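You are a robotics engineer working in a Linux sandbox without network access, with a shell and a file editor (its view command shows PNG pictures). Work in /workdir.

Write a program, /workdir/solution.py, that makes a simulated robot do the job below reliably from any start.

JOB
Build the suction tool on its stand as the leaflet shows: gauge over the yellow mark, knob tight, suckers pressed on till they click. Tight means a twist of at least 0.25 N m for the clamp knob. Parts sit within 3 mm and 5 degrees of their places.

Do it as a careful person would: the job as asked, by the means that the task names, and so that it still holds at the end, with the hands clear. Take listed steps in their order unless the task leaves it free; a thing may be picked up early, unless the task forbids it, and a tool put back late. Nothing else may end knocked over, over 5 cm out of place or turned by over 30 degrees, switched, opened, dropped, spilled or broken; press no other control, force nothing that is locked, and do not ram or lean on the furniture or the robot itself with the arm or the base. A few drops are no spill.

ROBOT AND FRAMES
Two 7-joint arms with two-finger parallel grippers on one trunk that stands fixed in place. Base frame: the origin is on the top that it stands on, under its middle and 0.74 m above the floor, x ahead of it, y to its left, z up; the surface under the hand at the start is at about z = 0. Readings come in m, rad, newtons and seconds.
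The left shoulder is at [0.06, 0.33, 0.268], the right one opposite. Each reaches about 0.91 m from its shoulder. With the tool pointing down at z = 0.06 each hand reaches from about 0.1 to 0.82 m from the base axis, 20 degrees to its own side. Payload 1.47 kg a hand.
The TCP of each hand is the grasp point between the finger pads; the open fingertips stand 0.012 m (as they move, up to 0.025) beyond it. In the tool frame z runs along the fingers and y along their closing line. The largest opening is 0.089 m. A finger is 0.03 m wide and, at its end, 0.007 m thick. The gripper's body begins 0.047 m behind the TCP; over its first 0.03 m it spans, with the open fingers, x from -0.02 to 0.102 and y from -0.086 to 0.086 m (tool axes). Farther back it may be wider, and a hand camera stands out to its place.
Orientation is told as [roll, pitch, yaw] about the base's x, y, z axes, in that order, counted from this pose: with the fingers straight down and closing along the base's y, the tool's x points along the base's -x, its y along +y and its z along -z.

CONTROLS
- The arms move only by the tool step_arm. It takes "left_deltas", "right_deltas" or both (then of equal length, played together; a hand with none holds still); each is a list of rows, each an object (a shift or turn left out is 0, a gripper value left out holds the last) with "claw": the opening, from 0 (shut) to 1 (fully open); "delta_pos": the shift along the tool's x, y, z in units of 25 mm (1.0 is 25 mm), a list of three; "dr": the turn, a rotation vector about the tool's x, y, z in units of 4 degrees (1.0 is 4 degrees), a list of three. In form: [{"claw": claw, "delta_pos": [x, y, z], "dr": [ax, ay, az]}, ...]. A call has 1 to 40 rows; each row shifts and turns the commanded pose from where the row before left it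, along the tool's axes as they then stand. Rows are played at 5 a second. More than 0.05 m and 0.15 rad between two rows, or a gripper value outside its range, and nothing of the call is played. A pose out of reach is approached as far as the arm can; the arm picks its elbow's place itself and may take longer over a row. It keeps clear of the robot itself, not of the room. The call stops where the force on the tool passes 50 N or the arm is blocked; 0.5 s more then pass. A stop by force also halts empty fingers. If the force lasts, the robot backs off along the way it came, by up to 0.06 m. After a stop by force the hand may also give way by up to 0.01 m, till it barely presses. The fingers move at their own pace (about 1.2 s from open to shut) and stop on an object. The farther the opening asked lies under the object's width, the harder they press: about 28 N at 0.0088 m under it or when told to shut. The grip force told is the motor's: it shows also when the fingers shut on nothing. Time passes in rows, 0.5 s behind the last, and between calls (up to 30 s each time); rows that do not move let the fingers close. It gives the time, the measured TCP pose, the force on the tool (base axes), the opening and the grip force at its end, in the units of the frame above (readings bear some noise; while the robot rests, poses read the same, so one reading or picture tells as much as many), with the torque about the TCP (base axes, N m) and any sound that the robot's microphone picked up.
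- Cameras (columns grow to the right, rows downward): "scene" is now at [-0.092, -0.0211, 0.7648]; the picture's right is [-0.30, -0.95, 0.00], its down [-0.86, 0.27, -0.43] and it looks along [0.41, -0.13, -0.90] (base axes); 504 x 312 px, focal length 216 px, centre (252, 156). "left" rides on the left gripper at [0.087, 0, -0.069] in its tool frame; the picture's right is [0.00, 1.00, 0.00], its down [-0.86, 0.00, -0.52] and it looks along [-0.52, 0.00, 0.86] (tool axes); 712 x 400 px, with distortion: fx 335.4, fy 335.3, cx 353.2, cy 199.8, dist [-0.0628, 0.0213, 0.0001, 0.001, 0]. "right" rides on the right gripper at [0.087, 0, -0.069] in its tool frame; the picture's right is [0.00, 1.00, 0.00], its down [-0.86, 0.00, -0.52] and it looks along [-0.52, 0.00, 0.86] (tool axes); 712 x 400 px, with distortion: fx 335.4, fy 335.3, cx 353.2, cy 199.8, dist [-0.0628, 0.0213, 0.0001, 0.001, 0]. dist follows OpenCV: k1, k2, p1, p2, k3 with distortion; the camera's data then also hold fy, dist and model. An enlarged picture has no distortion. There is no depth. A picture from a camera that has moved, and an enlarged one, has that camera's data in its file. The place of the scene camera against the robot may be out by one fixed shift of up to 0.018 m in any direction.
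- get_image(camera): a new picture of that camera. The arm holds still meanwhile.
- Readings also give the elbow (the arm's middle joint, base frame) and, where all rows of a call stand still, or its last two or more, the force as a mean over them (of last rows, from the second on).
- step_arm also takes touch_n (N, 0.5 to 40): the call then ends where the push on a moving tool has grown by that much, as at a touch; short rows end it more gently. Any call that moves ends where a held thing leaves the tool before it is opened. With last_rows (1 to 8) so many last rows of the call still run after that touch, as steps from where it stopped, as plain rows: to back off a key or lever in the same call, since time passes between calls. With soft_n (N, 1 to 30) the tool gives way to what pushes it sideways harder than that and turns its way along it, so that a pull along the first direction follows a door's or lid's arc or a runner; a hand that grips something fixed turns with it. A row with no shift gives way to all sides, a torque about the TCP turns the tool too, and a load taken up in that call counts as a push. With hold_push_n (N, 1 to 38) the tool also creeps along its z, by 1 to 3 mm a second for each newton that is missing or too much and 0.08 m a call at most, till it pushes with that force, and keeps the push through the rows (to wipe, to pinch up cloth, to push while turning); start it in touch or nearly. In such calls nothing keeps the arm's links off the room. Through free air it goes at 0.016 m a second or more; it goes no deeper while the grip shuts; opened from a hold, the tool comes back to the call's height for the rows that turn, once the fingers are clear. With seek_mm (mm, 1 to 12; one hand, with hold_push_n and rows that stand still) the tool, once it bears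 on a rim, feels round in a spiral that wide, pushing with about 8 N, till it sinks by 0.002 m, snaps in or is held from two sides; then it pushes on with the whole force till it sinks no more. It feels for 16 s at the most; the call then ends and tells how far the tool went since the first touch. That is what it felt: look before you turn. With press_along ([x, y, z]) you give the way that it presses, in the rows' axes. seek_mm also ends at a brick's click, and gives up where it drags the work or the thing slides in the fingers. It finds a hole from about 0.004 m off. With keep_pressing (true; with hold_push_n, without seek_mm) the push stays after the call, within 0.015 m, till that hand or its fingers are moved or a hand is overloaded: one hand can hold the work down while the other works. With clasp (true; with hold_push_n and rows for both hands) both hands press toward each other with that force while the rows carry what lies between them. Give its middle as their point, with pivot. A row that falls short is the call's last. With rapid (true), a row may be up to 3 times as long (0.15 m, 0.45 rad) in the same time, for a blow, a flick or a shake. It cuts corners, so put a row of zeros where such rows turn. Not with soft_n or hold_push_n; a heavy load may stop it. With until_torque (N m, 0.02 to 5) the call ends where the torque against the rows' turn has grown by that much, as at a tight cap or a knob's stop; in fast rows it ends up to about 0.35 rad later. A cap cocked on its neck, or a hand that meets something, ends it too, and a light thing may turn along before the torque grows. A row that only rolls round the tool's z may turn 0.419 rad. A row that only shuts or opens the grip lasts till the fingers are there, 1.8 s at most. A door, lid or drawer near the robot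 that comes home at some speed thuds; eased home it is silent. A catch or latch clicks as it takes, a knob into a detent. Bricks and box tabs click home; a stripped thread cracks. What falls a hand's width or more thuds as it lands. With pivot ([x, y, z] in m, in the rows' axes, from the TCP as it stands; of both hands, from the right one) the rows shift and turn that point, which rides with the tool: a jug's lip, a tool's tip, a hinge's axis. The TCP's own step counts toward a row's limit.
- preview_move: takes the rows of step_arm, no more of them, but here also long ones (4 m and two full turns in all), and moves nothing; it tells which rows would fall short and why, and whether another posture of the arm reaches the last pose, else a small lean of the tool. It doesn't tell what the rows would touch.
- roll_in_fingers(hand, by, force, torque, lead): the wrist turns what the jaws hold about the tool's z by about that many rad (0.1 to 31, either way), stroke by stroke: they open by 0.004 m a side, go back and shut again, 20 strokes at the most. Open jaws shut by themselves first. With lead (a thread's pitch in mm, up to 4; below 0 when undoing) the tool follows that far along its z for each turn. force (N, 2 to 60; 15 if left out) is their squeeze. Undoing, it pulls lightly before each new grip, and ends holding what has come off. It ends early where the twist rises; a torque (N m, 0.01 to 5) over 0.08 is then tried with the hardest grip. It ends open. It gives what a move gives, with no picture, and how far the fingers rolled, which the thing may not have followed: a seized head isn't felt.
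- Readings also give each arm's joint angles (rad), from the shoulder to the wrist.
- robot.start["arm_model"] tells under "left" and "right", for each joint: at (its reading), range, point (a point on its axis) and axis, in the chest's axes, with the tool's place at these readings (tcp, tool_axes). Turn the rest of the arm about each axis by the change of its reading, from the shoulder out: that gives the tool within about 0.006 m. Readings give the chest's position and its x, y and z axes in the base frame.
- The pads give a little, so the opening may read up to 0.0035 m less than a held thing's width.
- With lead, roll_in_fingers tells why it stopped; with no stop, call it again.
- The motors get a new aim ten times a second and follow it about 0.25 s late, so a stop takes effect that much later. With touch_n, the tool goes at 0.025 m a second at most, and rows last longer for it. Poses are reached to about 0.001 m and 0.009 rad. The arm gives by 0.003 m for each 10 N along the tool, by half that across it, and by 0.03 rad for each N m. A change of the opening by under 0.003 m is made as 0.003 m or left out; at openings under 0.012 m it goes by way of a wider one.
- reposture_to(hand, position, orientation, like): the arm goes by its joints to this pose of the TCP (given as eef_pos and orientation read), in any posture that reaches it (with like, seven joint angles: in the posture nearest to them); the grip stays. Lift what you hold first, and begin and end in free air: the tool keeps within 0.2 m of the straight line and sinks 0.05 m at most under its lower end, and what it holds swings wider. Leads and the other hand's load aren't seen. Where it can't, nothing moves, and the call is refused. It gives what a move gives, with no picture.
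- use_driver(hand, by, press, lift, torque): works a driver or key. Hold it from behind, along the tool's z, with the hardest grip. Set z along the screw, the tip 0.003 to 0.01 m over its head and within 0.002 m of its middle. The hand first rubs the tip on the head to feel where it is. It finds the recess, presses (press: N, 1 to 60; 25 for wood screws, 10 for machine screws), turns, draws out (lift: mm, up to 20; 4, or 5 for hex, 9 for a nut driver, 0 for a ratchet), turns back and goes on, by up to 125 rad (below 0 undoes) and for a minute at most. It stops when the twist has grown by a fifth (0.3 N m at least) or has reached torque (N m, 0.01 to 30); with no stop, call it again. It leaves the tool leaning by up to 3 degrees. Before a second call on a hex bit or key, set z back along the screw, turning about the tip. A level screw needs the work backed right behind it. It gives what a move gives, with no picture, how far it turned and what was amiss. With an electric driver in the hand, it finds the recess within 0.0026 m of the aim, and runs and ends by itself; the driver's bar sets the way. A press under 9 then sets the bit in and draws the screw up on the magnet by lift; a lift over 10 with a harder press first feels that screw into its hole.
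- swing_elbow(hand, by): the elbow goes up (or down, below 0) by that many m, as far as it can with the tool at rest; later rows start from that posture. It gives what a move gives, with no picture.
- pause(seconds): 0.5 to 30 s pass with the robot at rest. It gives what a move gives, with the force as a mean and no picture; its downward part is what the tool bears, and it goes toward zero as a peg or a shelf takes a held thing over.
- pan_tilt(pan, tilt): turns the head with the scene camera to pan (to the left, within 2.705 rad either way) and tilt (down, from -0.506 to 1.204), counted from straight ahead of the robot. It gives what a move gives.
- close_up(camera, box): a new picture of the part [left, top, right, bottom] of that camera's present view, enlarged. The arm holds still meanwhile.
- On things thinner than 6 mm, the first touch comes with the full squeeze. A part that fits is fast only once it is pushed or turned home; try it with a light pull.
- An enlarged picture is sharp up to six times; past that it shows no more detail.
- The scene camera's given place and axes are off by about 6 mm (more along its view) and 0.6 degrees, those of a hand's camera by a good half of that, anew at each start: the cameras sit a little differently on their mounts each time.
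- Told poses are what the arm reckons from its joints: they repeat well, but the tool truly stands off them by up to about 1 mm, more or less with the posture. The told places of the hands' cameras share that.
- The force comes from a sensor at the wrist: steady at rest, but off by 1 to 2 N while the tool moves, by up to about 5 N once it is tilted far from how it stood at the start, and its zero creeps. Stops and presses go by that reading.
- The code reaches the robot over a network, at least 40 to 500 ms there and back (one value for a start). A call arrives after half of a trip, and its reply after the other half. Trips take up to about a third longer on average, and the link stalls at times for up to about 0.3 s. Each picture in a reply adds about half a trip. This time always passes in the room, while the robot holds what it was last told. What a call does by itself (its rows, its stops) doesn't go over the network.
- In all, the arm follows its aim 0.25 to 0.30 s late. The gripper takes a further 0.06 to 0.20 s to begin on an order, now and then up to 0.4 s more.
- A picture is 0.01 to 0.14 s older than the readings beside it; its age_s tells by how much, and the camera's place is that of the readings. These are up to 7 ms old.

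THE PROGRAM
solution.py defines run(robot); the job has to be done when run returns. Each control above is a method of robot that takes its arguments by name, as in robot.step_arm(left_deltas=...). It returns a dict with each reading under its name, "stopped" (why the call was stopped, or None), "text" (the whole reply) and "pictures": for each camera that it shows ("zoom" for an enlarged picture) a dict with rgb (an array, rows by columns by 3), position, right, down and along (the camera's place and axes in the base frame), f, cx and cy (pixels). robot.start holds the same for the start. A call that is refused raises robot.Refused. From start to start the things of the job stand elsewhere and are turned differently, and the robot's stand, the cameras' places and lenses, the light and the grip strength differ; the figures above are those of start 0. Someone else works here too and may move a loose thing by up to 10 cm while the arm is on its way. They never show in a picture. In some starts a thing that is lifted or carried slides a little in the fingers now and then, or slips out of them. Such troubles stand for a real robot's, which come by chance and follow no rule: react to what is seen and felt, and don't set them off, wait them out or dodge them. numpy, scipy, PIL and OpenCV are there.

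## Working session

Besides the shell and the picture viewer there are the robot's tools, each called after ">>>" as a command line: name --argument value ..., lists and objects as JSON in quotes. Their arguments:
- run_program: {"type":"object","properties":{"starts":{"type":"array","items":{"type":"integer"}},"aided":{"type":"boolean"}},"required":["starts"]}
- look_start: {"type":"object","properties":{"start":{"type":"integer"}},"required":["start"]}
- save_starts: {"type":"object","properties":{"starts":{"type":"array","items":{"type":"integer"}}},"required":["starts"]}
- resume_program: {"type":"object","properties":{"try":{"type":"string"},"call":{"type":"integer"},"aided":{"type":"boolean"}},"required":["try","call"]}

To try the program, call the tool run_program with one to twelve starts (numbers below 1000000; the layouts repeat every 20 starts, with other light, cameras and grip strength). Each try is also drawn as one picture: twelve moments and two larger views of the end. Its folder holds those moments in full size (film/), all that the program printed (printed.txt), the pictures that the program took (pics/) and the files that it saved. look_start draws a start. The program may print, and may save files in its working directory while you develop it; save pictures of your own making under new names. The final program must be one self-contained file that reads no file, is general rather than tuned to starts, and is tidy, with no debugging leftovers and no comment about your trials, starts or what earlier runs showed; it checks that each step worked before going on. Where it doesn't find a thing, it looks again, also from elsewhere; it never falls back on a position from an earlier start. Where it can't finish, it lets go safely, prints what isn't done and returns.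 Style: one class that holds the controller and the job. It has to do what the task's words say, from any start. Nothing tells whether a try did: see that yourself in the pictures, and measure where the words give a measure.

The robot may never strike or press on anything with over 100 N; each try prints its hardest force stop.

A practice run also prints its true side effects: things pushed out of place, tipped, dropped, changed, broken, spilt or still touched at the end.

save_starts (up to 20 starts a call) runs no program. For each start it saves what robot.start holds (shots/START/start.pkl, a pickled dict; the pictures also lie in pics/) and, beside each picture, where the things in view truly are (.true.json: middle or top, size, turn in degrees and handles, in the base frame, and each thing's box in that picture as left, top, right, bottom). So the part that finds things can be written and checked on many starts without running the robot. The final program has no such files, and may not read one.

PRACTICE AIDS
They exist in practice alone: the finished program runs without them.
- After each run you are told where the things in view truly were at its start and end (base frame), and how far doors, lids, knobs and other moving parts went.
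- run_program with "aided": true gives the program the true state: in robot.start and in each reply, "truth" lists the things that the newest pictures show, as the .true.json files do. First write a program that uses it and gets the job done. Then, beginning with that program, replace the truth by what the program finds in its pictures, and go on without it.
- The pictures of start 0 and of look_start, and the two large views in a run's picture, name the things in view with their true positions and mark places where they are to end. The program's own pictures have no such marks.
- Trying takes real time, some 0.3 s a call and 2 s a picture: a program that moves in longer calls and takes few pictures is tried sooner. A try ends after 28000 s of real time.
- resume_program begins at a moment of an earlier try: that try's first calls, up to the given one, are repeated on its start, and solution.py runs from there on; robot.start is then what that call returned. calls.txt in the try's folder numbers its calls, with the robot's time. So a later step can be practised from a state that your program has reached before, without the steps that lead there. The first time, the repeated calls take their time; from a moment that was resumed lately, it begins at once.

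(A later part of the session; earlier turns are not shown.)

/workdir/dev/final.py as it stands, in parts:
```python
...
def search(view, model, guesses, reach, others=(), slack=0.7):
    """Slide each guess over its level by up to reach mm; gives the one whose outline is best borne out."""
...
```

View /workdir/runs/022_start1/film.png

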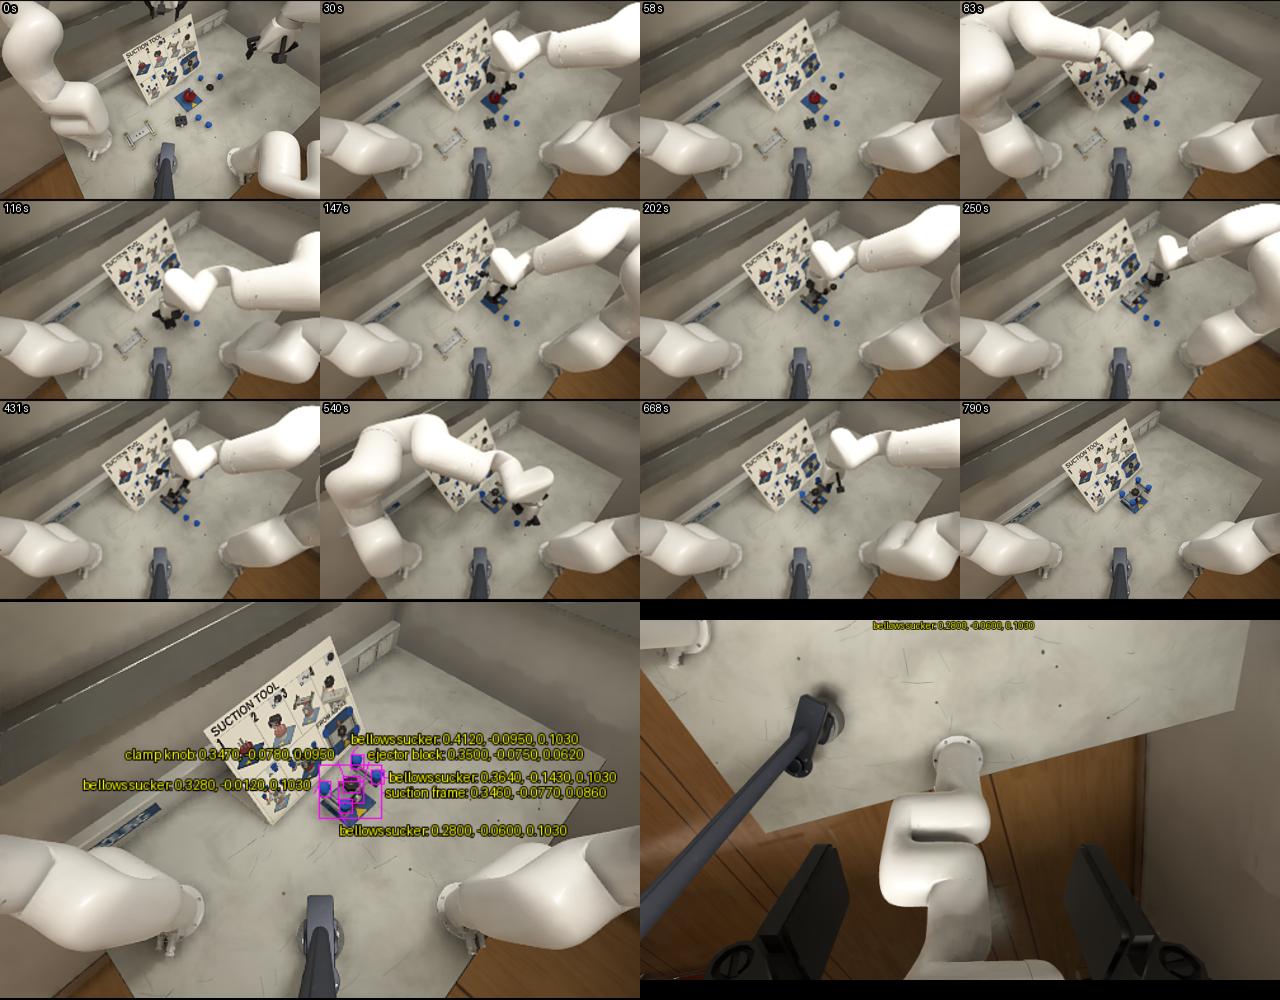

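```bash
cd /workdir; wc runs/022_start1/log.txt; cut -c1-260 runs/022_start1/log.txt | sed -n '/>> fit_part/,$p' | head -130
```

```text
  466  8088 53275 runs/022_start1/log.txt
>> fit_part (block)
   #41 step l t=96.1 n=11  [347.9 -77.2 450.0 0.1 -0.1 -85.0] F=[-0.1, -0.2, -0.3] T=[0.02, 0.0, 0.0] w=0.0888/0.0 q3,7=-0.105,2.602 
   #42 repo l t=99.9 n=0  [249.1 226.5 629.7 0.1 0.2 151.6] F=[-0.2, -0.1, -0.1] T=[0.02, -0.04, -0.01] w=0.0888/0.1 q3,7=-0.026,0.017 
   #43 step l t=101.2 n=3  [249.4 226.4 629.7 0.1 0.2 151.7] F=[-0.2, -0.3, 0.0] T=[0.04, -0.03, -0.01] w=0.0888/0.1 q3,7=-0.026,0.019 
<< note_parts  su(517,-247,0) su(489,-136,0) su(210,-184,0) su(240,-133,0) bl(212,-49,0) kn(436,-191,0) fr(116,142,0) cpu 3.7
<< plan (right,[212.0 -48.9 0.0 0.0 0.0 -162.9],[212.0 -48.9 25.6 180.0 0.0 17.1],[346.8 -77.4 50.0 0.0 0.0 -134.8])  cpu 0.1
>> pick (right,block)
   #49 repo r t=109.3 n=0  [305.9 -195.5 340.2 0.0 0.2 164.0] F=[0.3, 0.0, 0.1] T=[0.02, 0.06, 0.01] w=0.0888/0.0 q3,7=-0.007,0.787 
   #50 step r t=114.6 n=23  [210.9 -49.1 115.3 -0.2 -0.1 -162.9] F=[0.2, -0.3, 0.1] T=[0.04, 0.01, 0.01] w=0.0888/0.0 q3,7=0.316,0.656 
   #51 step r t=116.0 n=3  [210.8 -49.2 115.3 -0.2 -0.1 -162.9] F=[0.4, 0.0, -0.1] T=[-0.01, 0.05, 0.0] w=0.08/0.1 q3,7=0.314,0.656 
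      fit block pic52 [213.3 -48.6 -0.1 -0.1 -0.1 -163.3] d=[0.5, -0.5, -0.1] share 0.80
<< sight [213.3 -48.6 0.0 0.0 0.0 -163.3] ERR [-0.8, 0.3, -0.0] tilt 0.0 true tilt 0 cpu 0.3
   #53 step r t=117.8 n=3  [213.7 -48.1 66.2 -0.2 -0.1 -162.9] F=[0.4, 0.3, 0.5] T=[-0.03, 0.04, 0.01] w=0.08/0.1 q3,7=0.344,0.681 
      fit block pic54 [213.0 -48.5 -0.3 -0.1 -0.1 -163.3] d=[-0.1, 0.2, -0.3] share 0.79
<< sight [213.0 -48.5 0.0 0.0 0.0 -163.3] ERR [-1.1, 0.3, -0.0] tilt 0.0 true tilt 0 cpu 0.3
   #55 step r t=119.2 n=1  [212.2 -49.5 58.0 0.5 0.2 -163.5] F=[0.3, 0.1, 0.1] T=[-0.02, 0.03, -0.01] w=0.08/0.1 q3,7=0.358,0.721 
   #56 step r t=120.1 n=1  [213.7 -48.0 59.5 -0.2 -0.1 -163.5] F=[-0.2, 0.0, -0.1] T=[0.01, -0.04, -0.01] w=0.08/0.1 q3,7=0.349,0.696 
   #57 step r t=121.0 n=1  [212.5 -48.1 58.3 -0.2 -0.1 -162.9] F=[0.4, 0.1, 0.0] T=[-0.01, 0.06, 0.0] w=0.08/0.0 q3,7=0.349,0.691 
   #58 step r t=123.5 n=9 {'touch_n': 6} [213.4 -49.0 25.2 0.0 0.3 -163.4] F=[0.3, 0.2, 0.1] T=[-0.03, 0.04, 0.0] w=0.08/0.0 q3,7=0.363,0.773 
      fit block pic59 [213.0 -48.6 -0.1 -0.0 -0.2 -163.3] d=[-0.4, -0.5, -0.1] share 0.74
<< sight [213.0 -48.6 0.0 0.0 0.0 -163.3] ERR [-1.2, 0.3, 0.0] tilt 0.0 true tilt 0 cpu 0.2
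   #60 step r t=126.0 n=3  [213.2 -49.4 25.5 0.3 0.2 -163.4] F=[0.0, -0.1, 0.4] T=[0.04, 0.0, -0.01] w=0.056/27.3 q3,7=0.365,0.78 
   #61 step r t=127.8 n=6  [213.3 -49.4 56.3 0.3 0.2 -163.4] F=[0.3, 0.5, -1.4] T=[-0.06, 0.03, -0.01] w=0.056/27.9 q3,7=0.36,0.716 
<< pick [-0.1 -0.0 25.5 -180.0 0.0 -180.0]  cpu 0.9
   #62 step r t=131.3 n=14  [346.9 -77.1 131.2 -0.0 -0.1 -134.7] F=[0.2, 0.5, -1.1] T=[-0.05, 0.02, -0.01] w=0.056/27.5 q3,7=0.073,-0.08 
>> insert (right,block)
   #63 step r t=132.2 n=1  [346.9 -77.6 131.2 0.0 -0.2 -134.7] F=[0.2, 0.1, -1.4] T=[-0.01, 0.04, -0.01] w=0.056/28.0 q3,7=0.073,-0.082 
      fit block pic64 [346.5 -77.9 106.1 -0.4 -0.7 -134.5] d=[-0.3, -0.2, 0.4] share 0.68
      fit block pic64 [346.5 -77.9 106.1 -0.4 -0.7 -134.5] d=[0.3, 0.3, 0.4] share 0.68
<< in_hand ([-0.4 -0.0 25.1 179.6 0.4 179.8],({},[346.5 -77.9 106.1 -0.4 -0.7 -134.5])) ERR [-1.2, -0.7, 0.1] tilt 0.8 true tilt 0 cpu 0.2
      fit stand pic65 [346.8 -77.4 0.0 -0.0 -0.0 -134.8] d=[-0.0, -0.0, 0.0] share 0.77
<< line_up ([-0.4 -0.0 25.1 179.6 0.4 179.8],[346.8 -77.4 50.0 0.0 0.0 -134.8])  cpu 0.4
   #66 step r t=133.8 n=1  [346.8 -77.0 127.3 0.4 0.6 -135.2] F=[0.1, 0.1, -1.2] T=[-0.02, 0.01, -0.01] w=0.056/28.0 q3,7=0.079,-0.065 
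   #67 step r t=135.5 n=28 {'touch_n': 5} [346.6 -77.1 122.1 0.3 0.6 -135.2] F=[0.0, 0.2, -1.4] T=[-0.02, -0.01, -0.01] w=0.056/27.5 q3,7=0.08,-0.063 stopped in row 5 (right hand): the force on the tool changed by as much as was asked; the 
   #68 step r t=136.5 n=2  [347.0 -77.1 132.0 0.3 0.6 -135.2] F=[-0.2, 0.3, -1.2] T=[-0.04, -0.04, -0.02] w=0.056/27.7 q3,7=0.08,-0.065 
   #69 step r t=137.4 n=1  [346.7 -77.1 131.2 0.3 0.6 -134.7] F=[0.2, 0.7, -1.0] T=[-0.1, 0.02, -0.01] w=0.056/27.8 q3,7=0.079,-0.073 
      fit block pic70 [346.5 -77.4 105.6 0.0 -0.0 -134.6] d=[-0.1, -0.1, -0.6] share 0.68
      fit block pic70 [346.5 -77.4 105.6 0.0 -0.0 -134.6] d=[-0.5, -0.5, -0.6] share 0.68
<< in_hand ([-0.6 -0.0 25.6 179.7 0.6 179.9],({},[346.5 -77.4 105.6 0.0 -0.0 -134.6])) ERR [-1.4, -1.3, -0.4] tilt 0.0 true tilt 0 cpu 0.2
      fit stand pic71 [346.6 -77.6 -0.2 -0.0 -0.0 -134.8] d=[-0.2, -0.2, -0.2] share 0.75
<< line_up ([-0.6 -0.0 25.6 179.7 0.6 179.9],[346.6 -77.6 49.8 0.0 0.0 -134.8])  cpu 0.4
   #72 step r t=139.0 n=1  [346.7 -77.1 127.5 0.3 0.6 -134.7] F=[0.4, 0.2, -1.4] T=[-0.01, 0.04, -0.01] w=0.056/27.2 q3,7=0.08,-0.073 
   #73 step r t=145.3 n=28 {'touch_n': 5} [346.7 -77.6 76.2 0.3 0.6 -135.2] F=[-0.8, 0.3, -0.8] T=[-0.03, -0.01, 0.0] w=0.056/27.9 q3,7=0.086,-0.054 stopped in row 28 (right hand): the force on the tool changed by as much as was asked; the
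<< insert ([-0.6 -0.0 25.6 179.7 0.6 179.9],[346.6 -77.6 49.8 0.0 0.0 -134.8])  cpu 0.8
   #74 step r t=147.0 n=3  [347.5 -77.1 75.2 0.3 0.6 -135.2] F=[0.1, 0.2, 0.3] T=[-0.03, 0.0, -0.01] w=0.0676/0.0 q3,7=0.086,-0.054 
   #75 step r t=149.4 n=9  [346.4 -77.4 160.3 0.3 0.6 -135.2] F=[0.4, 0.4, 0.3] T=[-0.05, 0.04, -0.01] w=0.0676/0.2 q3,7=0.089,-0.072 
   #76 step r t=151.1 n=3  [346.4 -77.3 160.1 0.3 0.6 -135.2] F=[0.4, 0.4, 0.3] T=[-0.05, 0.05, -0.01] w=0.0888/0.1 q3,7=0.089,-0.072 
      fit block pic77 [347.4 -77.4 50.0 0.0 -0.4 -135.0] d=[0.0, -0.6, 0.2] share 0.76
<< inspect [347.4 -77.4 49.8 0.0 0.0 -135.0] ERR [-0.5, -0.3, -0.2] tilt 0.0 true tilt 0 cpu 0.2
<< fit_part   cpu 5.9
>> fit_part (frame)
   #78 step r t=155.8 n=18  [305.6 -194.9 339.4 0.0 0.3 -147.8] F=[0.0, 0.3, 0.2] T=[-0.04, 0.0, 0.0] w=0.0888/0.1 q3,7=-0.024,-0.042 
   #79 repo r t=158.1 n=0  [249.5 -226.1 630.0 -0.1 0.2 -151.0] F=[0.2, 0.4, 0.4] T=[-0.05, 0.03, 0.0] w=0.0888/0.0 q3,7=0.0,-0.005 
   #80 step r t=159.4 n=3  [249.6 -226.0 629.8 -0.1 0.1 -151.5] F=[0.0, 0.6, 0.4] T=[-0.07, 0.0, -0.01] w=0.0888/0.1 q3,7=0.002,0.003 
<< note_parts  su(517,-247,0) su(489,-136,0) su(210,-184,0) su(240,-132,0) kn(436,-191,0) fr(116,142,0) cpu 2.6
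<< plan (right,[116.5 142.4 0.0 0.0 0.0 -137.6],[116.5 142.4 25.4 180.0 0.0 -47.6],[346.8 -77.4 74.0 0.0 0.0 -134.8])  cpu 1.2
>> pick (right,frame)
   #86 repo r t=168.7 n=0  [306.2 -195.4 340.2 0.1 -0.0 77.7] F=[0.0, 0.0, -0.1] T=[0.02, -0.02, 0.0] w=0.0888/0.0 q3,7=0.007,2.279 
   #87 step r t=176.3 n=34  [115.3 141.9 114.6 -0.2 0.0 132.6] F=[0.1, 0.4, 0.5] T=[-0.05, 0.0, -0.01] w=0.0888/0.1 q3,7=0.557,2.393 
   #88 step r t=178.0 n=3  [115.4 141.9 114.7 -0.2 0.0 132.6] F=[-0.1, 0.2, 0.3] T=[-0.02, -0.03, 0.0] w=0.0636/0.1 q3,7=0.559,2.393 
      fit frame pic89 [119.8 142.4 0.7 0.0 -0.0 -137.7] d=[-0.0, -0.8, 0.7] share 0.66
<< sight [119.8 142.4 0.0 0.0 0.0 -137.7] ERR [-0.2, -0.6, -0.0] tilt 0.0 true tilt 0 cpu 0.6
   #90 step r t=180.1 n=3  [119.7 142.2 65.2 0.0 0.1 132.5] F=[-0.1, 0.6, 0.0] T=[-0.08, -0.03, 0.0] w=0.0636/0.2 q3,7=0.511,2.452 
      fit frame pic91 [119.8 142.4 0.7 0.1 0.0 -137.7] d=[0.1, -0.7, 0.7] share 0.69
<< sight [119.8 142.4 0.0 0.0 0.0 -137.7] ERR [-0.2, -0.6, -0.0] tilt 0.0 true tilt 0 cpu 0.6
   #92 step r t=181.7 n=1  [119.7 142.5 59.4 -0.1 0.1 132.5] F=[0.1, 0.3, 0.0] T=[-0.03, 0.02, 0.0] w=0.0636/0.1 q3,7=0.504,2.461 
   #93 step r t=184.2 n=9 {'touch_n': 6} [119.6 142.6 25.0 0.0 0.1 132.0] F=[0.5, -0.1, 0.3] T=[0.02, 0.06, 0.0] w=0.0636/0.0 q3,7=0.454,2.519 
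      fit frame pic94 [119.7 142.6 0.6 0.0 -0.0 -137.7] d=[0.4, -0.2, 0.6] share 0.67
<< sight [119.7 142.6 0.0 0.0 0.0 -137.7] ERR [-0.3, -0.4, 0.0] tilt 0.0 true tilt 0 cpu 0.5
   #95 step r t=187.0 n=3  [119.9 142.5 25.2 0.3 -0.2 132.1] F=[0.2, 0.4, 0.4] T=[-0.11, 0.01, -0.01] w=0.04/27.3 q3,7=0.459,2.506 
   #96 step r t=188.7 n=5  [119.5 142.5 55.1 0.2 -0.2 132.1] F=[0.2, 0.1, -1.7] T=[0.01, 0.02, 0.0] w=0.04/27.3 q3,7=0.496,2.463 
<< pick [-0.2 0.0 25.2 180.0 0.0 90.0]  cpu 2.0
   #97 step r t=194.0 n=23  [346.6 -78.8 131.1 0.1 0.1 135.2] F=[0.1, -0.2, -1.8] T=[0.05, 0.01, 0.0] w=0.04/27.6 q3,7=0.183,1.473 
>> insert (right,frame)
   #98 step r t=194.9 n=1  [346.7 -77.5 132.2 -0.3 -0.3 135.2] F=[0.0, 0.1, -1.9] T=[0.0, -0.01, -0.02] w=0.04/27.7 q3,7=0.182,1.466 
      fit frame pic99 [346.7 -77.3 107.8 -0.1 0.5 -134.6] d=[0.1, -0.1, 0.8] share 0.79
      fit frame pic99 [346.7 -77.3 107.8 -0.1 0.5 -134.6] d=[-0.2, -0.4, 0.8] share 0.79
<< in_hand ([-0.0 -0.0 24.4 -179.8 -0.2 89.8],({},[346.7 -77.3 107.8 -0.1 0.5 -134.6])) ERR [0.6, -0.4, 0.8] tilt 0.5 true tilt 1 cpu 0.4
      fit stand pic100 [346.8 -77.3 0.2 -0.0 -0.0 -134.7] d=[0.0, 0.1, 0.2] share 0.70
<< line_up ([-0.0 -0.0 24.4 -179.8 -0.2 89.8],[346.8 -77.3 74.2 0.0 0.0 -134.8])  cpu 0.6
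   #101 step r t=196.8 n=1  [347.4 -77.7 125.5 0.1 0.1 135.2] F=[0.2, 0.3, -2.0] T=[-0.03, 0.01, -0.01] w=0.04/27.3 q3,7=0.187,1.478 
   #102 step r t=197.7 n=1  [347.3 -76.6 125.8 0.5 -0.3 134.6] F=[-0.1, 0.0, -2.1] T=[0.01, -0.03, -0.01] w=0.04/27.8 q3,7=0.185,1.482 
   #103 step r t=198.6 n=1  [345.9 -77.8 126.0 0.1 0.1 135.2] F=[0.4, 0.3, -2.1] T=[-0.02, 0.04, -0.01] w=0.04/27.7 q3,7=0.187,1.478 
   #104 step r t=201.9 n=16 {'touch_n': 5} [347.0 -77.2 104.9 0.5 -0.3 135.2] F=[0.0, 0.2, -1.9] T=[-0.03, -0.01, 0.0] w=0.04/27.9 q3,7=0.19,1.48 stopped in row 14 (right hand): the force on the tool changed by as much as was asked; the
   #105 step r t=203.8 n=6  [347.9 -77.0 130.5 0.4 -0.3 135.1] F=[0.1, 0.1, -2.0] T=[-0.01, 0.0, -0.01] w=0.04/28.0 q3,7=0.188,1.47 
   #106 step r t=204.7 n=1  [346.8 -77.2 130.5 0.5 -0.3 135.2] F=[0.1, 0.3, -2.2] T=[-0.02, 0.01, -0.01] w=0.04/28.2 q3,7=0.188,1.471 
      fit frame pic107 [346.7 -77.1 106.4 0.0 -0.2 -134.6] d=[0.1, 0.1, 0.3] share 0.79
      fit frame pic107 [346.7 -77.1 106.4 0.0 -0.1 -134.7] d=[-0.2, -0.2, 0.3] share 0.79
<< in_hand ([-0.0 -0.2 24.1 -179.7 -0.4 89.9],({},[346.7 -77.1 106.4 0.0 -0.1 -134.7])) ERR [0.7, -0.1, 0.4] tilt 0.2 true tilt 0 cpu 0.4
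      fit stand pic108 [346.9 -77.3 -0.0 -0.0 -0.0 -134.9] d=[0.1, 0.1, -0.0] share 0.71
<< line_up ([-0.0 -0.2 24.1 -179.7 -0.4 89.9],[346.9 -77.3 74.0 0.0 0.0 -134.8])  cpu 0.6
   #109 step r t=206.6 n=1  [347.0 -77.1 125.8 -0.3 -0.3 134.7] F=[0.2, 0.3, -1.8] T=[-0.02, 0.01, -0.01] w=0.04/27.7 q3,7=0.19,1.477 
   #110 step r t=207.4 n=1  [346.8 -77.3 126.1 0.5 -0.3 135.2] F=[0.1, 0.0, -2.0] T=[0.02, 0.01, -0.01] w=0.04/28.1 q3,7=0.19,1.471 
   #111 step r t=211.4 n=16 {'touch_n': 5} [346.8 -77.7 99.2 0.5 -0.3 135.1] F=[0.0, 0.0, -1.9] T=[0.01, 0.0, -0.01] w=0.04/27.8 q3,7=0.195,1.482 stopped in row 16 (right hand): the force on the tool changed by as much as was asked; the
<< insert ([-0.0 -0.2 24.1 -179.7 -0.4 89.9],[346.9 -77.3 74.0 0.0 0.0 -134.8])  cpu 1.3
   #112 step r t=213.1 n=3  [345.8 -77.6 99.0 0.5 -0.3 135.1] F=[0.3, 0.1, 0.1] T=[0.0, 0.03, -0.01] w=0.052/0.1 q3,7=0.195,1.482 
   #113 step r t=215.1 n=7  [345.9 -78.5 160.2 0.5 -0.3 135.1] F=[0.0, 0.0, 0.0] T=[0.01, -0.01, -0.01] w=0.052/0.1 q3,7=0.192,1.459 
   #114 step r t=217.0 n=3  [345.8 -78.5 160.0 0.5 -0.3 135.1] F=[0.2, -0.2, -0.1] T=[0.04, 0.02, -0.01] w=0.0888/0.0 q3,7=0.192,1.459 
      fit frame pic115 [346.7 -77.5 74.8 0.1 0.0 -134.7] d=[0.0, -0.0, 0.8] share 0.80
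<< inspect [346.7 -77.5 74.0 0.0 0.0 -134.7] ERR [0.7, -0.5, -0.0] tilt 0.0 true tilt 0 cpu 0.3
<< fit_part   cpu 7.6
>> fit_part (knob)
   #116 step r t=221.9 n=18  [306.1 -195.4 339.5 0.1 0.1 122.2] F=[0.3, 0.1, 0.1] T=[0.0, 0.04, -0.01] w=0.0888/0.0 q3,7=0.052,1.473 
   #117 repo r t=224.5 n=0  [249.4 -226.3 630.5 0.2 0.4 -151.2] F=[-0.2, -0.1, 0.7] T=[0.02, -0.03, -0.02] w=0.0888/0.0 q3,7=0.003,-0.002 
   #118 step r t=225.7 n=3  [249.8 -226.1 630.0 0.2 0.2 -151.3] F=[-0.1, -0.2, 0.4] T=[0.04, -0.03, -0.02] w=0.0888/0.1 q3,7=0.003,0.0 
<< note_parts  su(517,-247,0) su(489,-136,0) su(210,-184,0) su(240,-132,0) kn(436,-191,0) cpu 1.3
<< plan (right,[435.8 -191.5 0.0 0.0 0.0 34.5],[435.8 -191.5 29.9 180.0 0.0 -4.0],[346.8 -77.4 84.0 0.0 0.0 60.2])  cpu 0.1
>> pick (right,knob)
   #124 repo r t=231.5 n=0  [305.6 -195.4 339.9 0.2 0.0 -175.4] F=[-0.1, 0.1, 0.6] T=[0.0, -0.03, 0.0] w=0.0888/0.1 q3,7=0.021,0.408 
   #125 step r t=236.4 n=21  [436.3 -192.0 120.3 -0.1 0.1 175.8] F=[-0.1, 0.2, 0.4] T=[-0.03, -0.02, -0.01] w=0.0888/0.0 q3,7=-0.024,0.426 
   #126 step r t=238.3 n=3  [436.1 -192.2 120.2 -0.1 0.1 175.8] F=[0.1, 0.2, 0.4] T=[-0.02, 0.01, -0.01] w=0.064/0.0 q3,7=-0.024,0.426 
      fit knob pic127 [434.9 -191.1 0.4 0.1 0.0 34.2] d=[-0.4, -0.4, 0.4] share 0.74
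<< sight [434.9 -191.1 0.0 0.0 0.0 34.2] ERR [0.9, -0.1, -0.5] tilt 0.0 true tilt 0 cpu 0.3
   #128 step r t=240.1 n=3  [435.1 -191.1 69.3 0.0 -0.1 175.8] F=[0.4, 0.0, 0.2] T=[0.02, 0.04, -0.01] w=0.064/0.0 q3,7=-0.019,0.424 
      fit knob pic129 [434.7 -191.0 0.2 0.0 -0.0 34.3] d=[-0.0, -0.6, 0.2] share 0.76
<< sight [434.7 -191.0 0.0 0.0 0.0 34.3] ERR [0.7, -0.0, -0.5] tilt 0.0 true tilt 0 cpu 0.3
   #130 step r t=241.4 n=1  [434.4 -190.8 63.8 0.0 -0.1 175.8] F=[0.3, 0.2, 0.4] T=[-0.02, 0.04, -0.01] w=0.064/0.1 q3,7=-0.019,0.426 
   #131 step r t=242.3 n=1  [434.3 -190.6 62.5 0.0 -0.1 175.8] F=[0.2, 0.2, 0.3] T=[-0.03, 0.02, -0.01] w=0.064/0.0 q3,7=-0.019,0.426 
   #132 step r t=243.2 n=1  [435.2 -190.6 62.8 -0.1 0.2 175.6] F=[-0.1, 0.2, 0.0] T=[-0.02, -0.02, -0.01] w=0.064/0.1 q3,7=-0.019,0.431 
   #133 step r t=245.6 n=9 {'touch_n': 6} [433.8 -191.3 29.7 -0.1 0.2 175.5] F=[0.2, 0.1, 0.1] T=[0.0, 0.01, 0.0] w=0.064/0.0 q3,7=-0.017,0.429 
      fit knob pic134 [434.4 -190.9 0.2 0.1 0.1 34.4] d=[0.2, -0.3, 0.2] share 0.75
<< sight [434.4 -190.9 0.0 0.0 0.0 34.4] ERR [0.4, 0.1, -0.5] tilt 0.0 true tilt 0 cpu 0.2
   #135 step r t=247.9 n=3  [433.8 -191.4 29.8 0.0 0.2 175.5] F=[0.3, -0.1, 0.4] T=[0.01, 0.04, -0.01] w=0.04/27.0 q3,7=-0.017,0.429 
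   #136 step r t=249.6 n=5  [434.0 -191.8 59.3 0.0 0.2 175.6] F=[0.4, 0.2, -0.2] T=[-0.01, 0.06, -0.01] w=0.04/27.3 q3,7=-0.017,0.431 
<< pick [0.4 0.0 29.8 180.0 0.0 -38.6]  cpu 0.8
   #137 step r t=253.3 n=15  [346.2 -77.1 136.9 0.2 -0.2 -158.5] F=[0.6, 0.0, 0.0] T=[0.02, 0.07, -0.01] w=0.04/27.5 q3,7=0.168,0.323 
>> insert (right,knob)
   #138 step r t=254.2 n=1  [347.2 -77.6 136.0 -0.3 -0.1 -158.6] F=[0.3, 0.0, -0.3] T=[0.01, 0.04, -0.01] w=0.04/27.2 q3,7=0.164,0.311 
      fit knob pic139 [347.4 -77.1 106.3 0.7 0.2 60.3] d=[-0.1, 0.2, 0.1] share 0.83
      fit knob pic139 [347.4 -77.1 106.3 0.7 0.2 60.3] d=[-0.5, -0.2, 0.1] share 0.83
```

```bash
cd /workdir && cat > dev/lg.py <<'E'
import sys,re
# usage: lg.py rundir from_pattern nlines [all]
L=open(f'/workdir/runs/{sys.argv[1]}/log.txt').read().split('\n')
pat=sys.argv[2]; occ=1
if '@' in pat: pat,occ=pat.split('@'); occ=int(occ)
i=[k for k,l in enumerate(L) if re.search(pat,l)][occ-1]; n=int(sys.argv[3]); full=len(sys.argv)>4
if n<0: L=L[max(0,i+n):i+1]
else: L=L[i:i+n]
for l in L:
    if not full and l.startswith('   #') and not re.search('stopped|heard|roll|twist|touch|hold_push',l): continue
    l=re.sub(r' q3,7=\S+| cpu \S+| t=\S+','',l); l=l.replace('the force on the tool changed by as much as was asked; the','TOUCH').replace('stopped in ','').replace(' (right hand):','').replace(' (left hand):','')
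    if 'roll' not in l: l=re.sub(r' T=\[.*?\]','',l)
    l=re.sub(r'<< (in_hand|line_up) \(.*\) ',r'<< \1 ',l).replace(', ',',')
    print(l.strip()[:330])
E
python3 dev/lg.py 022_start1 '>> insert .right,knob' 150 | head -70
```

```text
>> insert (right,knob)
fit knob pic139 [347.4 -77.1 106.3 0.7 0.2 60.3] d=[-0.1,0.2,0.1] share 0.83
fit knob pic139 [347.4 -77.1 106.3 0.7 0.2 60.3] d=[-0.5,-0.2,0.1] share 0.83
<< in_hand ERR [-0.5,-0.2,-0.2] tilt 0.7 true tilt 1
fit stand pic140 [346.8 -77.5 0.4 -0.0 -0.0 -134.8] d=[0.0,-0.1,0.4] share 0.73
<< line_up
#144 step r n=10 {'touch_n': 5} [345.9 -77.7 121.1 0.1 0.5 -158.6] F=[0.6,0.1,0.4] w=0.04/27.0 row 7 TOUCH
<< insert ([0.4 -0.2 29.7 -179.6 -0.3 -38.9],[346.8 -77.5 84.4 0.0 0.0 60.3])
>> tighten (right,[346.8 -77.5 84.4 0.0 0.0 60.3])
#148 roll r n=0 {'by': 31,'force': 15,'torque': 0.42,'lead': 1.25} [346.9 -77.1 118.0 0.7 -0.6 61.0] F=[0.5,-0.1,0.2] T=[0.02,0.06,-0.01] w=0.0588/0.1  fingers rolled: 18.151 strokes: 7
#149 roll r n=0 {'by': 31,'force': 15,'torque': 0.42,'lead': 1.25} [346.2 -77.5 115.6 -0.3 -0.8 61.1] F=[0.3,0.3,0.2] T=[-0.03,0.03,-0.02] w=0.0588/0.1  fingers rolled: 15.708 strokes: 6
#150 roll r n=0 {'by': 31,'force': 15,'torque': 0.42,'lead': 1.25} [346.8 -77.6 114.8 0.3 0.6 -122.7] F=[0.0,0.0,0.6] T=[0.02,-0.01,-0.01] w=0.0584/0.0 the twist at the wrist rose to the torque asked for fingers rolled: 4.154 strokes: 4
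<< tighten
fit knob pic154 [346.9 -77.4 84.2 0.0 0.0 105.3] d=[-0.6,-0.6,-0.2] share 0.88
<< inspect [346.9 -77.4 84.4 0.0 0.0 105.3] ERR [-0.1,0.6,-0.1] tilt 0.0 true tilt 0
<< fit_part
>> fit_part (sucker)
<< note_parts  su(517,-247,0) su(489,-136,0) su(210,-184,0) su(240,-132,0)
<< plan (left,[240.4 -132.5 0.0 0.0 0.0 -0.0],[240.4 -132.5 34.7 -180.0 0.0 -120.0],[328.8 -11.8 88.0 0.0 0.0 45.3])
>> pick (left,sucker)
fit sucker pic166 [240.3 -131.8 0.4 0.2 -0.2 -0.0] d=[0.4,-0.1,0.4] share 0.90
<< sight [240.3 -131.8 0.0 0.0 0.0 -0.0] ERR [0.3,0.2,-0.5] tilt 0.0 true tilt 0
fit sucker pic168 [240.2 -131.8 0.7 0.2 -0.2 -0.0] d=[0.1,0.2,0.7] share 0.89
<< sight [240.2 -131.8 0.0 0.0 0.0 -0.0] ERR [0.2,0.2,-0.5] tilt 0.0 true tilt 0
#172 step l n=9 {'touch_n': 6} [240.8 -131.5 33.9 -0.3 0.1 60.2] F=[-0.2,-0.4,0.7] w=0.054/0.1
fit sucker pic173 [240.3 -131.6 0.5 0.3 -0.2 -0.0] d=[-0.3,-0.2,0.5] share 0.87
<< sight [240.3 -131.6 0.0 0.0 0.0 -0.0] ERR [0.3,0.4,-0.5] tilt 0.0 true tilt 0
<< pick [0.2 0.0 34.2 -180.0 0.0 -120.0]
>> insert (left,sucker)
fit squashed pic178 [328.9 -10.8 106.4 0.3 -0.8 105.1] d=[-0.0,0.7,0.2] share 0.75
fit squashed pic178 [328.9 -10.8 106.4 0.3 -0.8 105.1] d=[-0.4,0.3,0.2] share 0.74
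<< in_hand ERR [-0.0,1.0,-0.1] tilt 0.8 true tilt 0
fit frame pic179 [346.0 -77.7 74.7 -0.0 -0.1 -135.1] d=[-0.7,-0.2,0.7] share 0.80
<< line_up
#183 step l n=9 {'touch_n': 5} [328.2 -12.2 130.0 -0.4 0.8 105.0] F=[-0.5,-0.3,0.1] w=0.0292/14.9 row 5 TOUCH c
fit squashed pic186 [327.8 -11.8 106.8 0.8 -0.7 45.5] d=[-0.3,0.3,0.1] share 0.72
fit squashed pic186 [327.8 -11.8 106.8 0.8 -0.7 45.5] d=[0.2,0.8,0.1] share 0.72
<< in_hand ERR [-0.2,-0.1,0.3] tilt 1.0 true tilt 0
fit frame pic187 [345.2 -78.0 75.1 -0.1 -0.0 -135.2] d=[-1.6,-0.4,1.1] share 0.76
<< line_up
#191 step l n=8 {'touch_n': 5} [328.7 -11.5 129.6 -0.6 1.5 45.6] F=[-0.6,-0.4,0.3] w=0.0292/14.9 row 6 TOUCH c
#192 step l n=5 {'hold_push_n': 10,'seek_mm': 4} [328.4 -10.6 122.7 -2.4 2.2 45.4] F=[-0.7,-0.2,1.6] w=0.0292/15.5 row 5 it sank and bears again,or is held from two sides; the comm the left tool went since the first touch: [0.0002,0.0014,-0.0004]
#193 step l n=2 {'touch_n': 5} [328.8 -10.9 122.7 -2.4 2.2 45.4] F=[-0.5,-0.1,1.0] w=0.0292/15.3 row 2 TOUCH c
<< insert ([-0.5 0.2 33.9 -179.3 1.5 -180.0],[327.8 -12.1 89.1 0.0 0.0 45.5])
>> press_home (left,[327.8 -12.1 89.1 0.0 0.0 45.5])
#194 step l n=9 {'touch_n': 24} [329.1 -11.8 122.4 -2.5 2.1 45.3] F=[-6.0,6.4,16.8] w=0.0292/14.7
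#201 step l n=22 {'touch_n': 32} [328.1 -12.7 141.4 -0.2 0.1 45.4] F=[-1.1,0.5,1.9] w=0.0/21.1 row 22 TOUCH  heard: snap
<< press_home
fit sucker pic204 [328.6 -11.3 88.2 0.0 -0.5 45.5] d=[0.1,0.1,-0.9] share 0.85
<< inspect [328.6 -11.3 89.1 0.0 0.0 45.5] ERR [0.6,0.7,0.6] tilt 0.0 true tilt 0
<< fit_part
>> fit_part (sucker)
<< note_parts  su(517,-247,0) su(489,-136,0) su(210,-184,0)
<< plan (left,[209.7 -183.9 0.0 0.0 0.0 0.0],[209.7 -183.9 34.7 180.0 0.0 -60.0],[412.6 -94.9 88.0 0.0 0.0 15.3])
>> pick (left,sucker)
fit sucker pic216 [209.7 -182.5 0.3 0.2 0.0 0.0] d=[0.5,-0.7,0.3] share 0.90
<< sight [209.7 -182.5 0.0 0.0 0.0 0.0] ERR [-0.3,0.5,-0.5] tilt 0.0 true tilt 0
fit sucker pic218 [209.4 -182.6 0.2 0.2 0.1 0.0] d=[-0.1,0.0,0.2] share 0.89
<< sight [209.4 -182.6 0.0 0.0 0.0 0.0] ERR [-0.6,0.4,-0.5] tilt 0.0 true tilt 0
#220 step l n=9 {'touch_n': 6} [209.2 -182.9 35.7 0.4 0.0 119.9] F=[-0.7,-0.4,0.3] w=0.0544/0.0
fit sucker pic221 [209.1 -182.3 0.3 0.2 0.1 0.0] d=[0.3,-0.0,0.3] share 0.86
<< sight [209.1 -182.3 0.0 0.0 0.0 0.0] ERR [-0.9,0.7,-0.5] tilt 0.0 true tilt 0
#222 step l n=3  [209.2 -182.6 35.4 0.4 -0.1 119.8] F=[-0.6,-0.5,0.3] w=0.0284/3.9 row 3 the held thing left the tool; the commanded pose is now the
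<< pick [-0.3 0.0 35.4 180.0 0.0 -60.0]
>> insert (left,sucker)
fit squashed pic226 [413.0 -94.9 107.3 0.4 -0.4 135.1] d=[0.1,-0.0,0.6] share 0.62
fit squashed pic226 [412.9 -94.9 107.3 0.4 -0.4 135.1] d=[0.6,-0.4,0.6] share 0.62
<< in_hand ERR [-0.9,0.1,0.8] tilt 0.5 true tilt 0
fit frame pic227 [346.3 -77.1 74.6 0.0 -0.0 -135.2] d=[-0.4,0.4,0.6] share 0.82
<< line_up
```

```bash
cd /workdir && for k in 1 2 3; do python3 dev/lg.py 022_start4 "left the tool@$k" -3 all; python3 dev/lg.py 022_start4 "left the tool@$k" 14 | tail -n +2; echo; done; grep -c . runs/022_start4/log.txt; grep -h heard runs/022_start*/log.txt | sed 's/.*heard/heard/' | sort | uniq -c
```

```text
#91 step l n=3  [271.9 79.6 25.0 0.2 -0.1 140.0] F=[0.1,-0.2,-0.3] w=0.04/27.4
#92 step l n=5  [272.4 78.4 56.1 0.2 0.1 140.0] F=[0.1,-0.4,-0.1] w=0.0348/0.7
<< pick [0.1 0.0 25.0 180.0 0.0 -90.0]
#93 step l n=16  [272.2 79.8 56.2 0.2 0.1 140.0] F=[-0.2,0.0,-0.3] w=0.0/7.5 row 1 the held thing left the tool; the commanded pose is now the
!! fit_part the part slipped out of the fingers
>> let_go ()
<< let_go
>> fit_part (frame)
<< note_parts  su(593,-284,0) su(624,-179,0) su(472,-220,0) su(241,-190,0) kn(396,-180,0) fr(269,82,0)
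<< plan (right,[268.8 82.1 0.0 0.0 0.0 49.8],[268.8 82.1 25.4 -180.0 0.0 139.8],[346.5 -77.7 74.0 0.0 0.0 44.9])
>> pick (right,frame)

#115 step r n=3  [271.2 79.3 26.1 -0.0 0.4 -40.1] F=[0.0,0.0,0.2] w=0.04/28.0
#116 step r n=6  [271.0 79.1 56.0 -0.0 0.4 -40.1] F=[0.0,-0.1,-2.7] w=0.04/28.1
<< pick [0.1 0.0 26.1 180.0 0.0 90.0]
#117 step r n=16  [271.4 79.2 124.8 0.0 0.4 -40.2] F=[-0.1,0.1,-0.5] w=0.0/12.9 row 5 the held thing left the tool; the commanded pose is now the
!! fit_part the part slipped out of the fingers
>> let_go ()
<< let_go
>> fit_part (frame)
<< note_parts  su(592,-284,0) su(624,-179,0) su(472,-220,0) su(241,-190,0) kn(396,-180,0) fr(269,80,0)
<< plan (right,[269.2 79.9 0.0 0.0 0.0 49.0],[269.2 79.9 25.4 180.0 0.0 -41.0],[346.5 -77.7 74.0 0.0 0.0 44.9])
>> pick (right,frame)

fit sucker pic207 [467.6 -215.4 0.2 -0.1 0.2 -0.1] d=[0.5,0.4,0.2] share 0.81
<< sight [467.6 -215.4 0.0 0.0 0.0 -0.1] ERR [-0.4,0.6,-0.5] tilt 0.0 true tilt 0
#208 step r n=3  [467.6 -215.2 34.2 0.2 0.0 -164.8] F=[0.2,0.3,0.2] w=0.0233/19.1
#209 step r n=5  [467.7 -215.0 36.3 0.2 0.1 -165.3] F=[0.3,0.5,-0.2] w=0.0255/6.0 row 1 the held thing left the tool; the commanded pose is now the
!! pick the part slipped out of the fingers
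!! fit_part the part slipped out of the fingers
>> let_go ()
<< let_go
>> fit_part (sucker)
<< note_parts  su(592,-284,0) su(624,-179,0) su(472,-219,0) su(241,-190,0)
<< plan (right,[472.1 -219.0 0.0 0.0 0.0 -0.0],[472.1 -219.0 34.7 180.0 0.0 45.0],[364.7 -143.6 88.0 0.0 0.0 -0.1])
>> pick (right,sucker)

509
      8 heard: snap
```

```bash
cd /workdir && cat > dev/st.py <<'E'
import sys,re,glob
# compact per-part summary of the runs given by prefix
for d in sorted(sum((glob.glob(f'/workdir/runs/{p}*') for p in sys.argv[1:]),[]),key=lambda s:[int(x) for x in re.findall(r'\d+',s)]):
    try: L=open(d+'/log.txt').read().split('\n')
    except: continue
    out=[]; ph=''
    for l in L:
        m=re.match(r'>> (\w+) \((.*)',l)
        if m:
            ph=m[1]
            if ph=='pick': a=m[2].split(','); out.append(f'\n  {a[0][0]}-{a[1][:2]}')
            continue
        if l.startswith('!! fit_part'): out.append('!!'+l[12:60])
        if 'Traceback' in l: out.append('CRASH')
        if l.startswith('<< in_hand'): out.append('|')
        m=re.match(r'\s+#(\d+) (\w+) .*? \[(\S+) (\S+) (\S+) .*F=\[.*?, .*?, (.*?)\].* w=(\S+)',l)
        if m:
            if 'heard' in l: out.append('<'+l.split('heard: ')[1][:12].strip()+'>')
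            if ph=='pick' and 'sucker' and float(m[7].split('/')[1])>2 and out and '-su' in ''.join(out).split('\n')[-1]: out.append(m[7][2:])
            if ph in('insert','press_home') and ('touch_n' in l or 'seek' in l): out.append(('S' if 'seek' in l else 'P' if ph=='press_home' else 't')+f"{float(m[5]):.0f}"+('' if 'stopped' in l or 'seek' in l else '~'))
            if m[2]=='roll': out.append('R'+re.search(r'rolled: (\d+)',l)[1]+('!' if 'torque asked' in l else ''))
    print(d.split('/')[-1],' '.join(out))
E
python3 dev/st.py 022
```

```text
022_start1 
  r-bl | t122 | t76 
  r-fr | t105 | t99 
  r-kn | t121 R18 R15 R4! 
  l-su 0256/3.2 0256/2.9 0292/15.3 | t130 | t130 S123 t123 P122~ <snap> P141 
  l-su 0284/3.9 0256/2.5 0256/3.1 | t130 | t123 P123~ <snap> P142 
  r-su 0256/3.4 0256/3.0 0292/16.5 | t131 | t124 P123~ <snap> P142 
  r-su 0256/2.9 !!the fingers don't hold the sucker 
  r-su 0256/3.5 0256/3.4 0292/14.9 | t131 | t130 <snap> S122 t122~ P121~
022_start4 
  r-bl | t76 
  l-fr !!the part slipped out of the fingers 
  r-fr !!the part slipped out of the fingers 
  r-fr | t99 
  r-kn | t122 R17 R15 R4! 
  r-su 0233/19.1 0255/6.0 !!the part slipped out of the fingers 
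  r-su 0281/6.5 0259/3.5 0259/3.4 | t130 | t130 S123 t123 P122~ <snap> P142 
  l-su 0259/3.2 0259/3.5 0255/3.4 | t128 | t122 P121~ <snap> P142 
  r-su 0252/4.2 0252/3.9 0252/3.8 | t130 | t124 P123~ <snap> P142 
  r-su 0259/3.1 0259/3.1 0292/15.1 | t130 | t130 S124 t124 P122~ <snap> P142
```

```bash
cd /workdir && for d in 022_start1 022_start4; do awk '/>> insert .*sucker/{f=1;print ""} /<< insert/{f=0} f' runs/$d/log.txt | grep -E '^   #|^$|in_hand' | sed -E 's/.*#([0-9]+) step . t=\S+ n=([0-9]+) +(\{.*\} )?\[(\S+) (\S+) (\S+) .* w=0\.(\S+) .*/\3\6:\7/; s/.*ERR (.*) tilt (\S+) true.*/E\1/' | sed -E "s/\{'touch_n': 5\} /T/; s/\{'hold.*\} /S/" | awk '{if($0=="")printf "\n"; else printf "%s ",$0}'; done; cat runs/022_start1/calls.txt | sed -n '222p;183p' | cut -c1-400
```

```text
140.4:0292/15.2 E[-0.0, 1.0, -0.1] 136.0:0292/15.3 134.8:0292/14.9 135.7:0292/15.0 T130.0:0292/14.9 141.0:0292/14.8 140.7:0292/14.8 E[-0.2, -0.1, 0.3] 135.8:0292/15.4 135.6:0292/14.9 134.8:0292/15.4 T129.6:0292/14.9 S122.7:0292/15.5 T122.7:0292/15.3 
142.1:0256/3.1 E[-0.9, 0.1, 0.8] 136.2:0256/3.0 T129.8:0284/12.5 141.8:0292/16.3 141.6:0292/15.6 E[-0.5, -0.3, 0.6] 135.5:0292/15.9 135.2:0292/15.3 134.2:0292/16.0 T123.4:0292/16.2 
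142.1:0292/16.0 E[0.1, 0.1, 0.3] 136.8:0292/15.9 136.5:0292/16.1 136.6:0292/16.1 T130.9:0292/16.2 142.6:0292/16.4 141.9:0292/16.4 E[-0.1, 0.7, 0.6] 135.7:0292/16.4 137.0:0292/16.5 135.5:0292/16.4 T124.1:0292/16.7 
141.5:0292/15.0 E[-0.9, -0.3, -0.2] 136.7:0292/15.5 T131.0:0292/15.1 142.1:0292/14.9 141.3:0292/14.9 E[-0.1, 0.7, -0.3] 137.1:0292/15.2 136.2:0292/15.5 137.3:0292/15.2 T130.3:0292/15.2 S122.1:0292/15.2 T122.1:0292/15.3 
141.8:0259/3.1 E[-0.8, -0.1, -0.1] 136.3:0259/3.5 137.4:0259/3.7 137.3:0259/3.7 T129.9:0292/14.6 141.8:0296/16.2 141.4:0292/15.4 E[0.6, 0.3, 0.3] 135.3:0292/16.0 135.4:0292/15.3 135.7:0292/15.2 T129.7:0292/15.7 S123.3:0292/15.9 T123.3:0292/15.8 
141.5:0255/3.5 E[-0.2, 0.7, 0.6] 134.8:0255/2.9 T128.2:0285/11.9 140.3:0289/17.1 140.1:0289/17.4 E[0.1, 0.3, 0.6] 134.3:0289/17.4 133.3:0289/16.8 133.2:0289/16.7 T121.7:0289/16.5 
141.7:0252/4.1 E[-0.2, -0.1, 0.6] 136.2:0252/4.0 T130.1:0289/11.3 140.9:0292/16.8 140.8:0292/16.6 E[-0.2, -0.3, 0.4] 135.6:0292/16.7 135.8:0292/16.8 136.0:0292/16.3 T123.6:0292/16.7 
141.0:0296/15.6 E[-0.7, -0.4, -0.3] 137.0:0296/15.9 T130.4:0296/15.8 141.8:0296/15.9 141.3:0289/15.1 E[-0.4, -0.2, 0.6] 135.8:0289/14.8 T129.8:0289/15.2 S123.5:0289/15.1 T123.6:0289/14.6 183 480.5 s step_arm
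222 550.0 s step_arm
```

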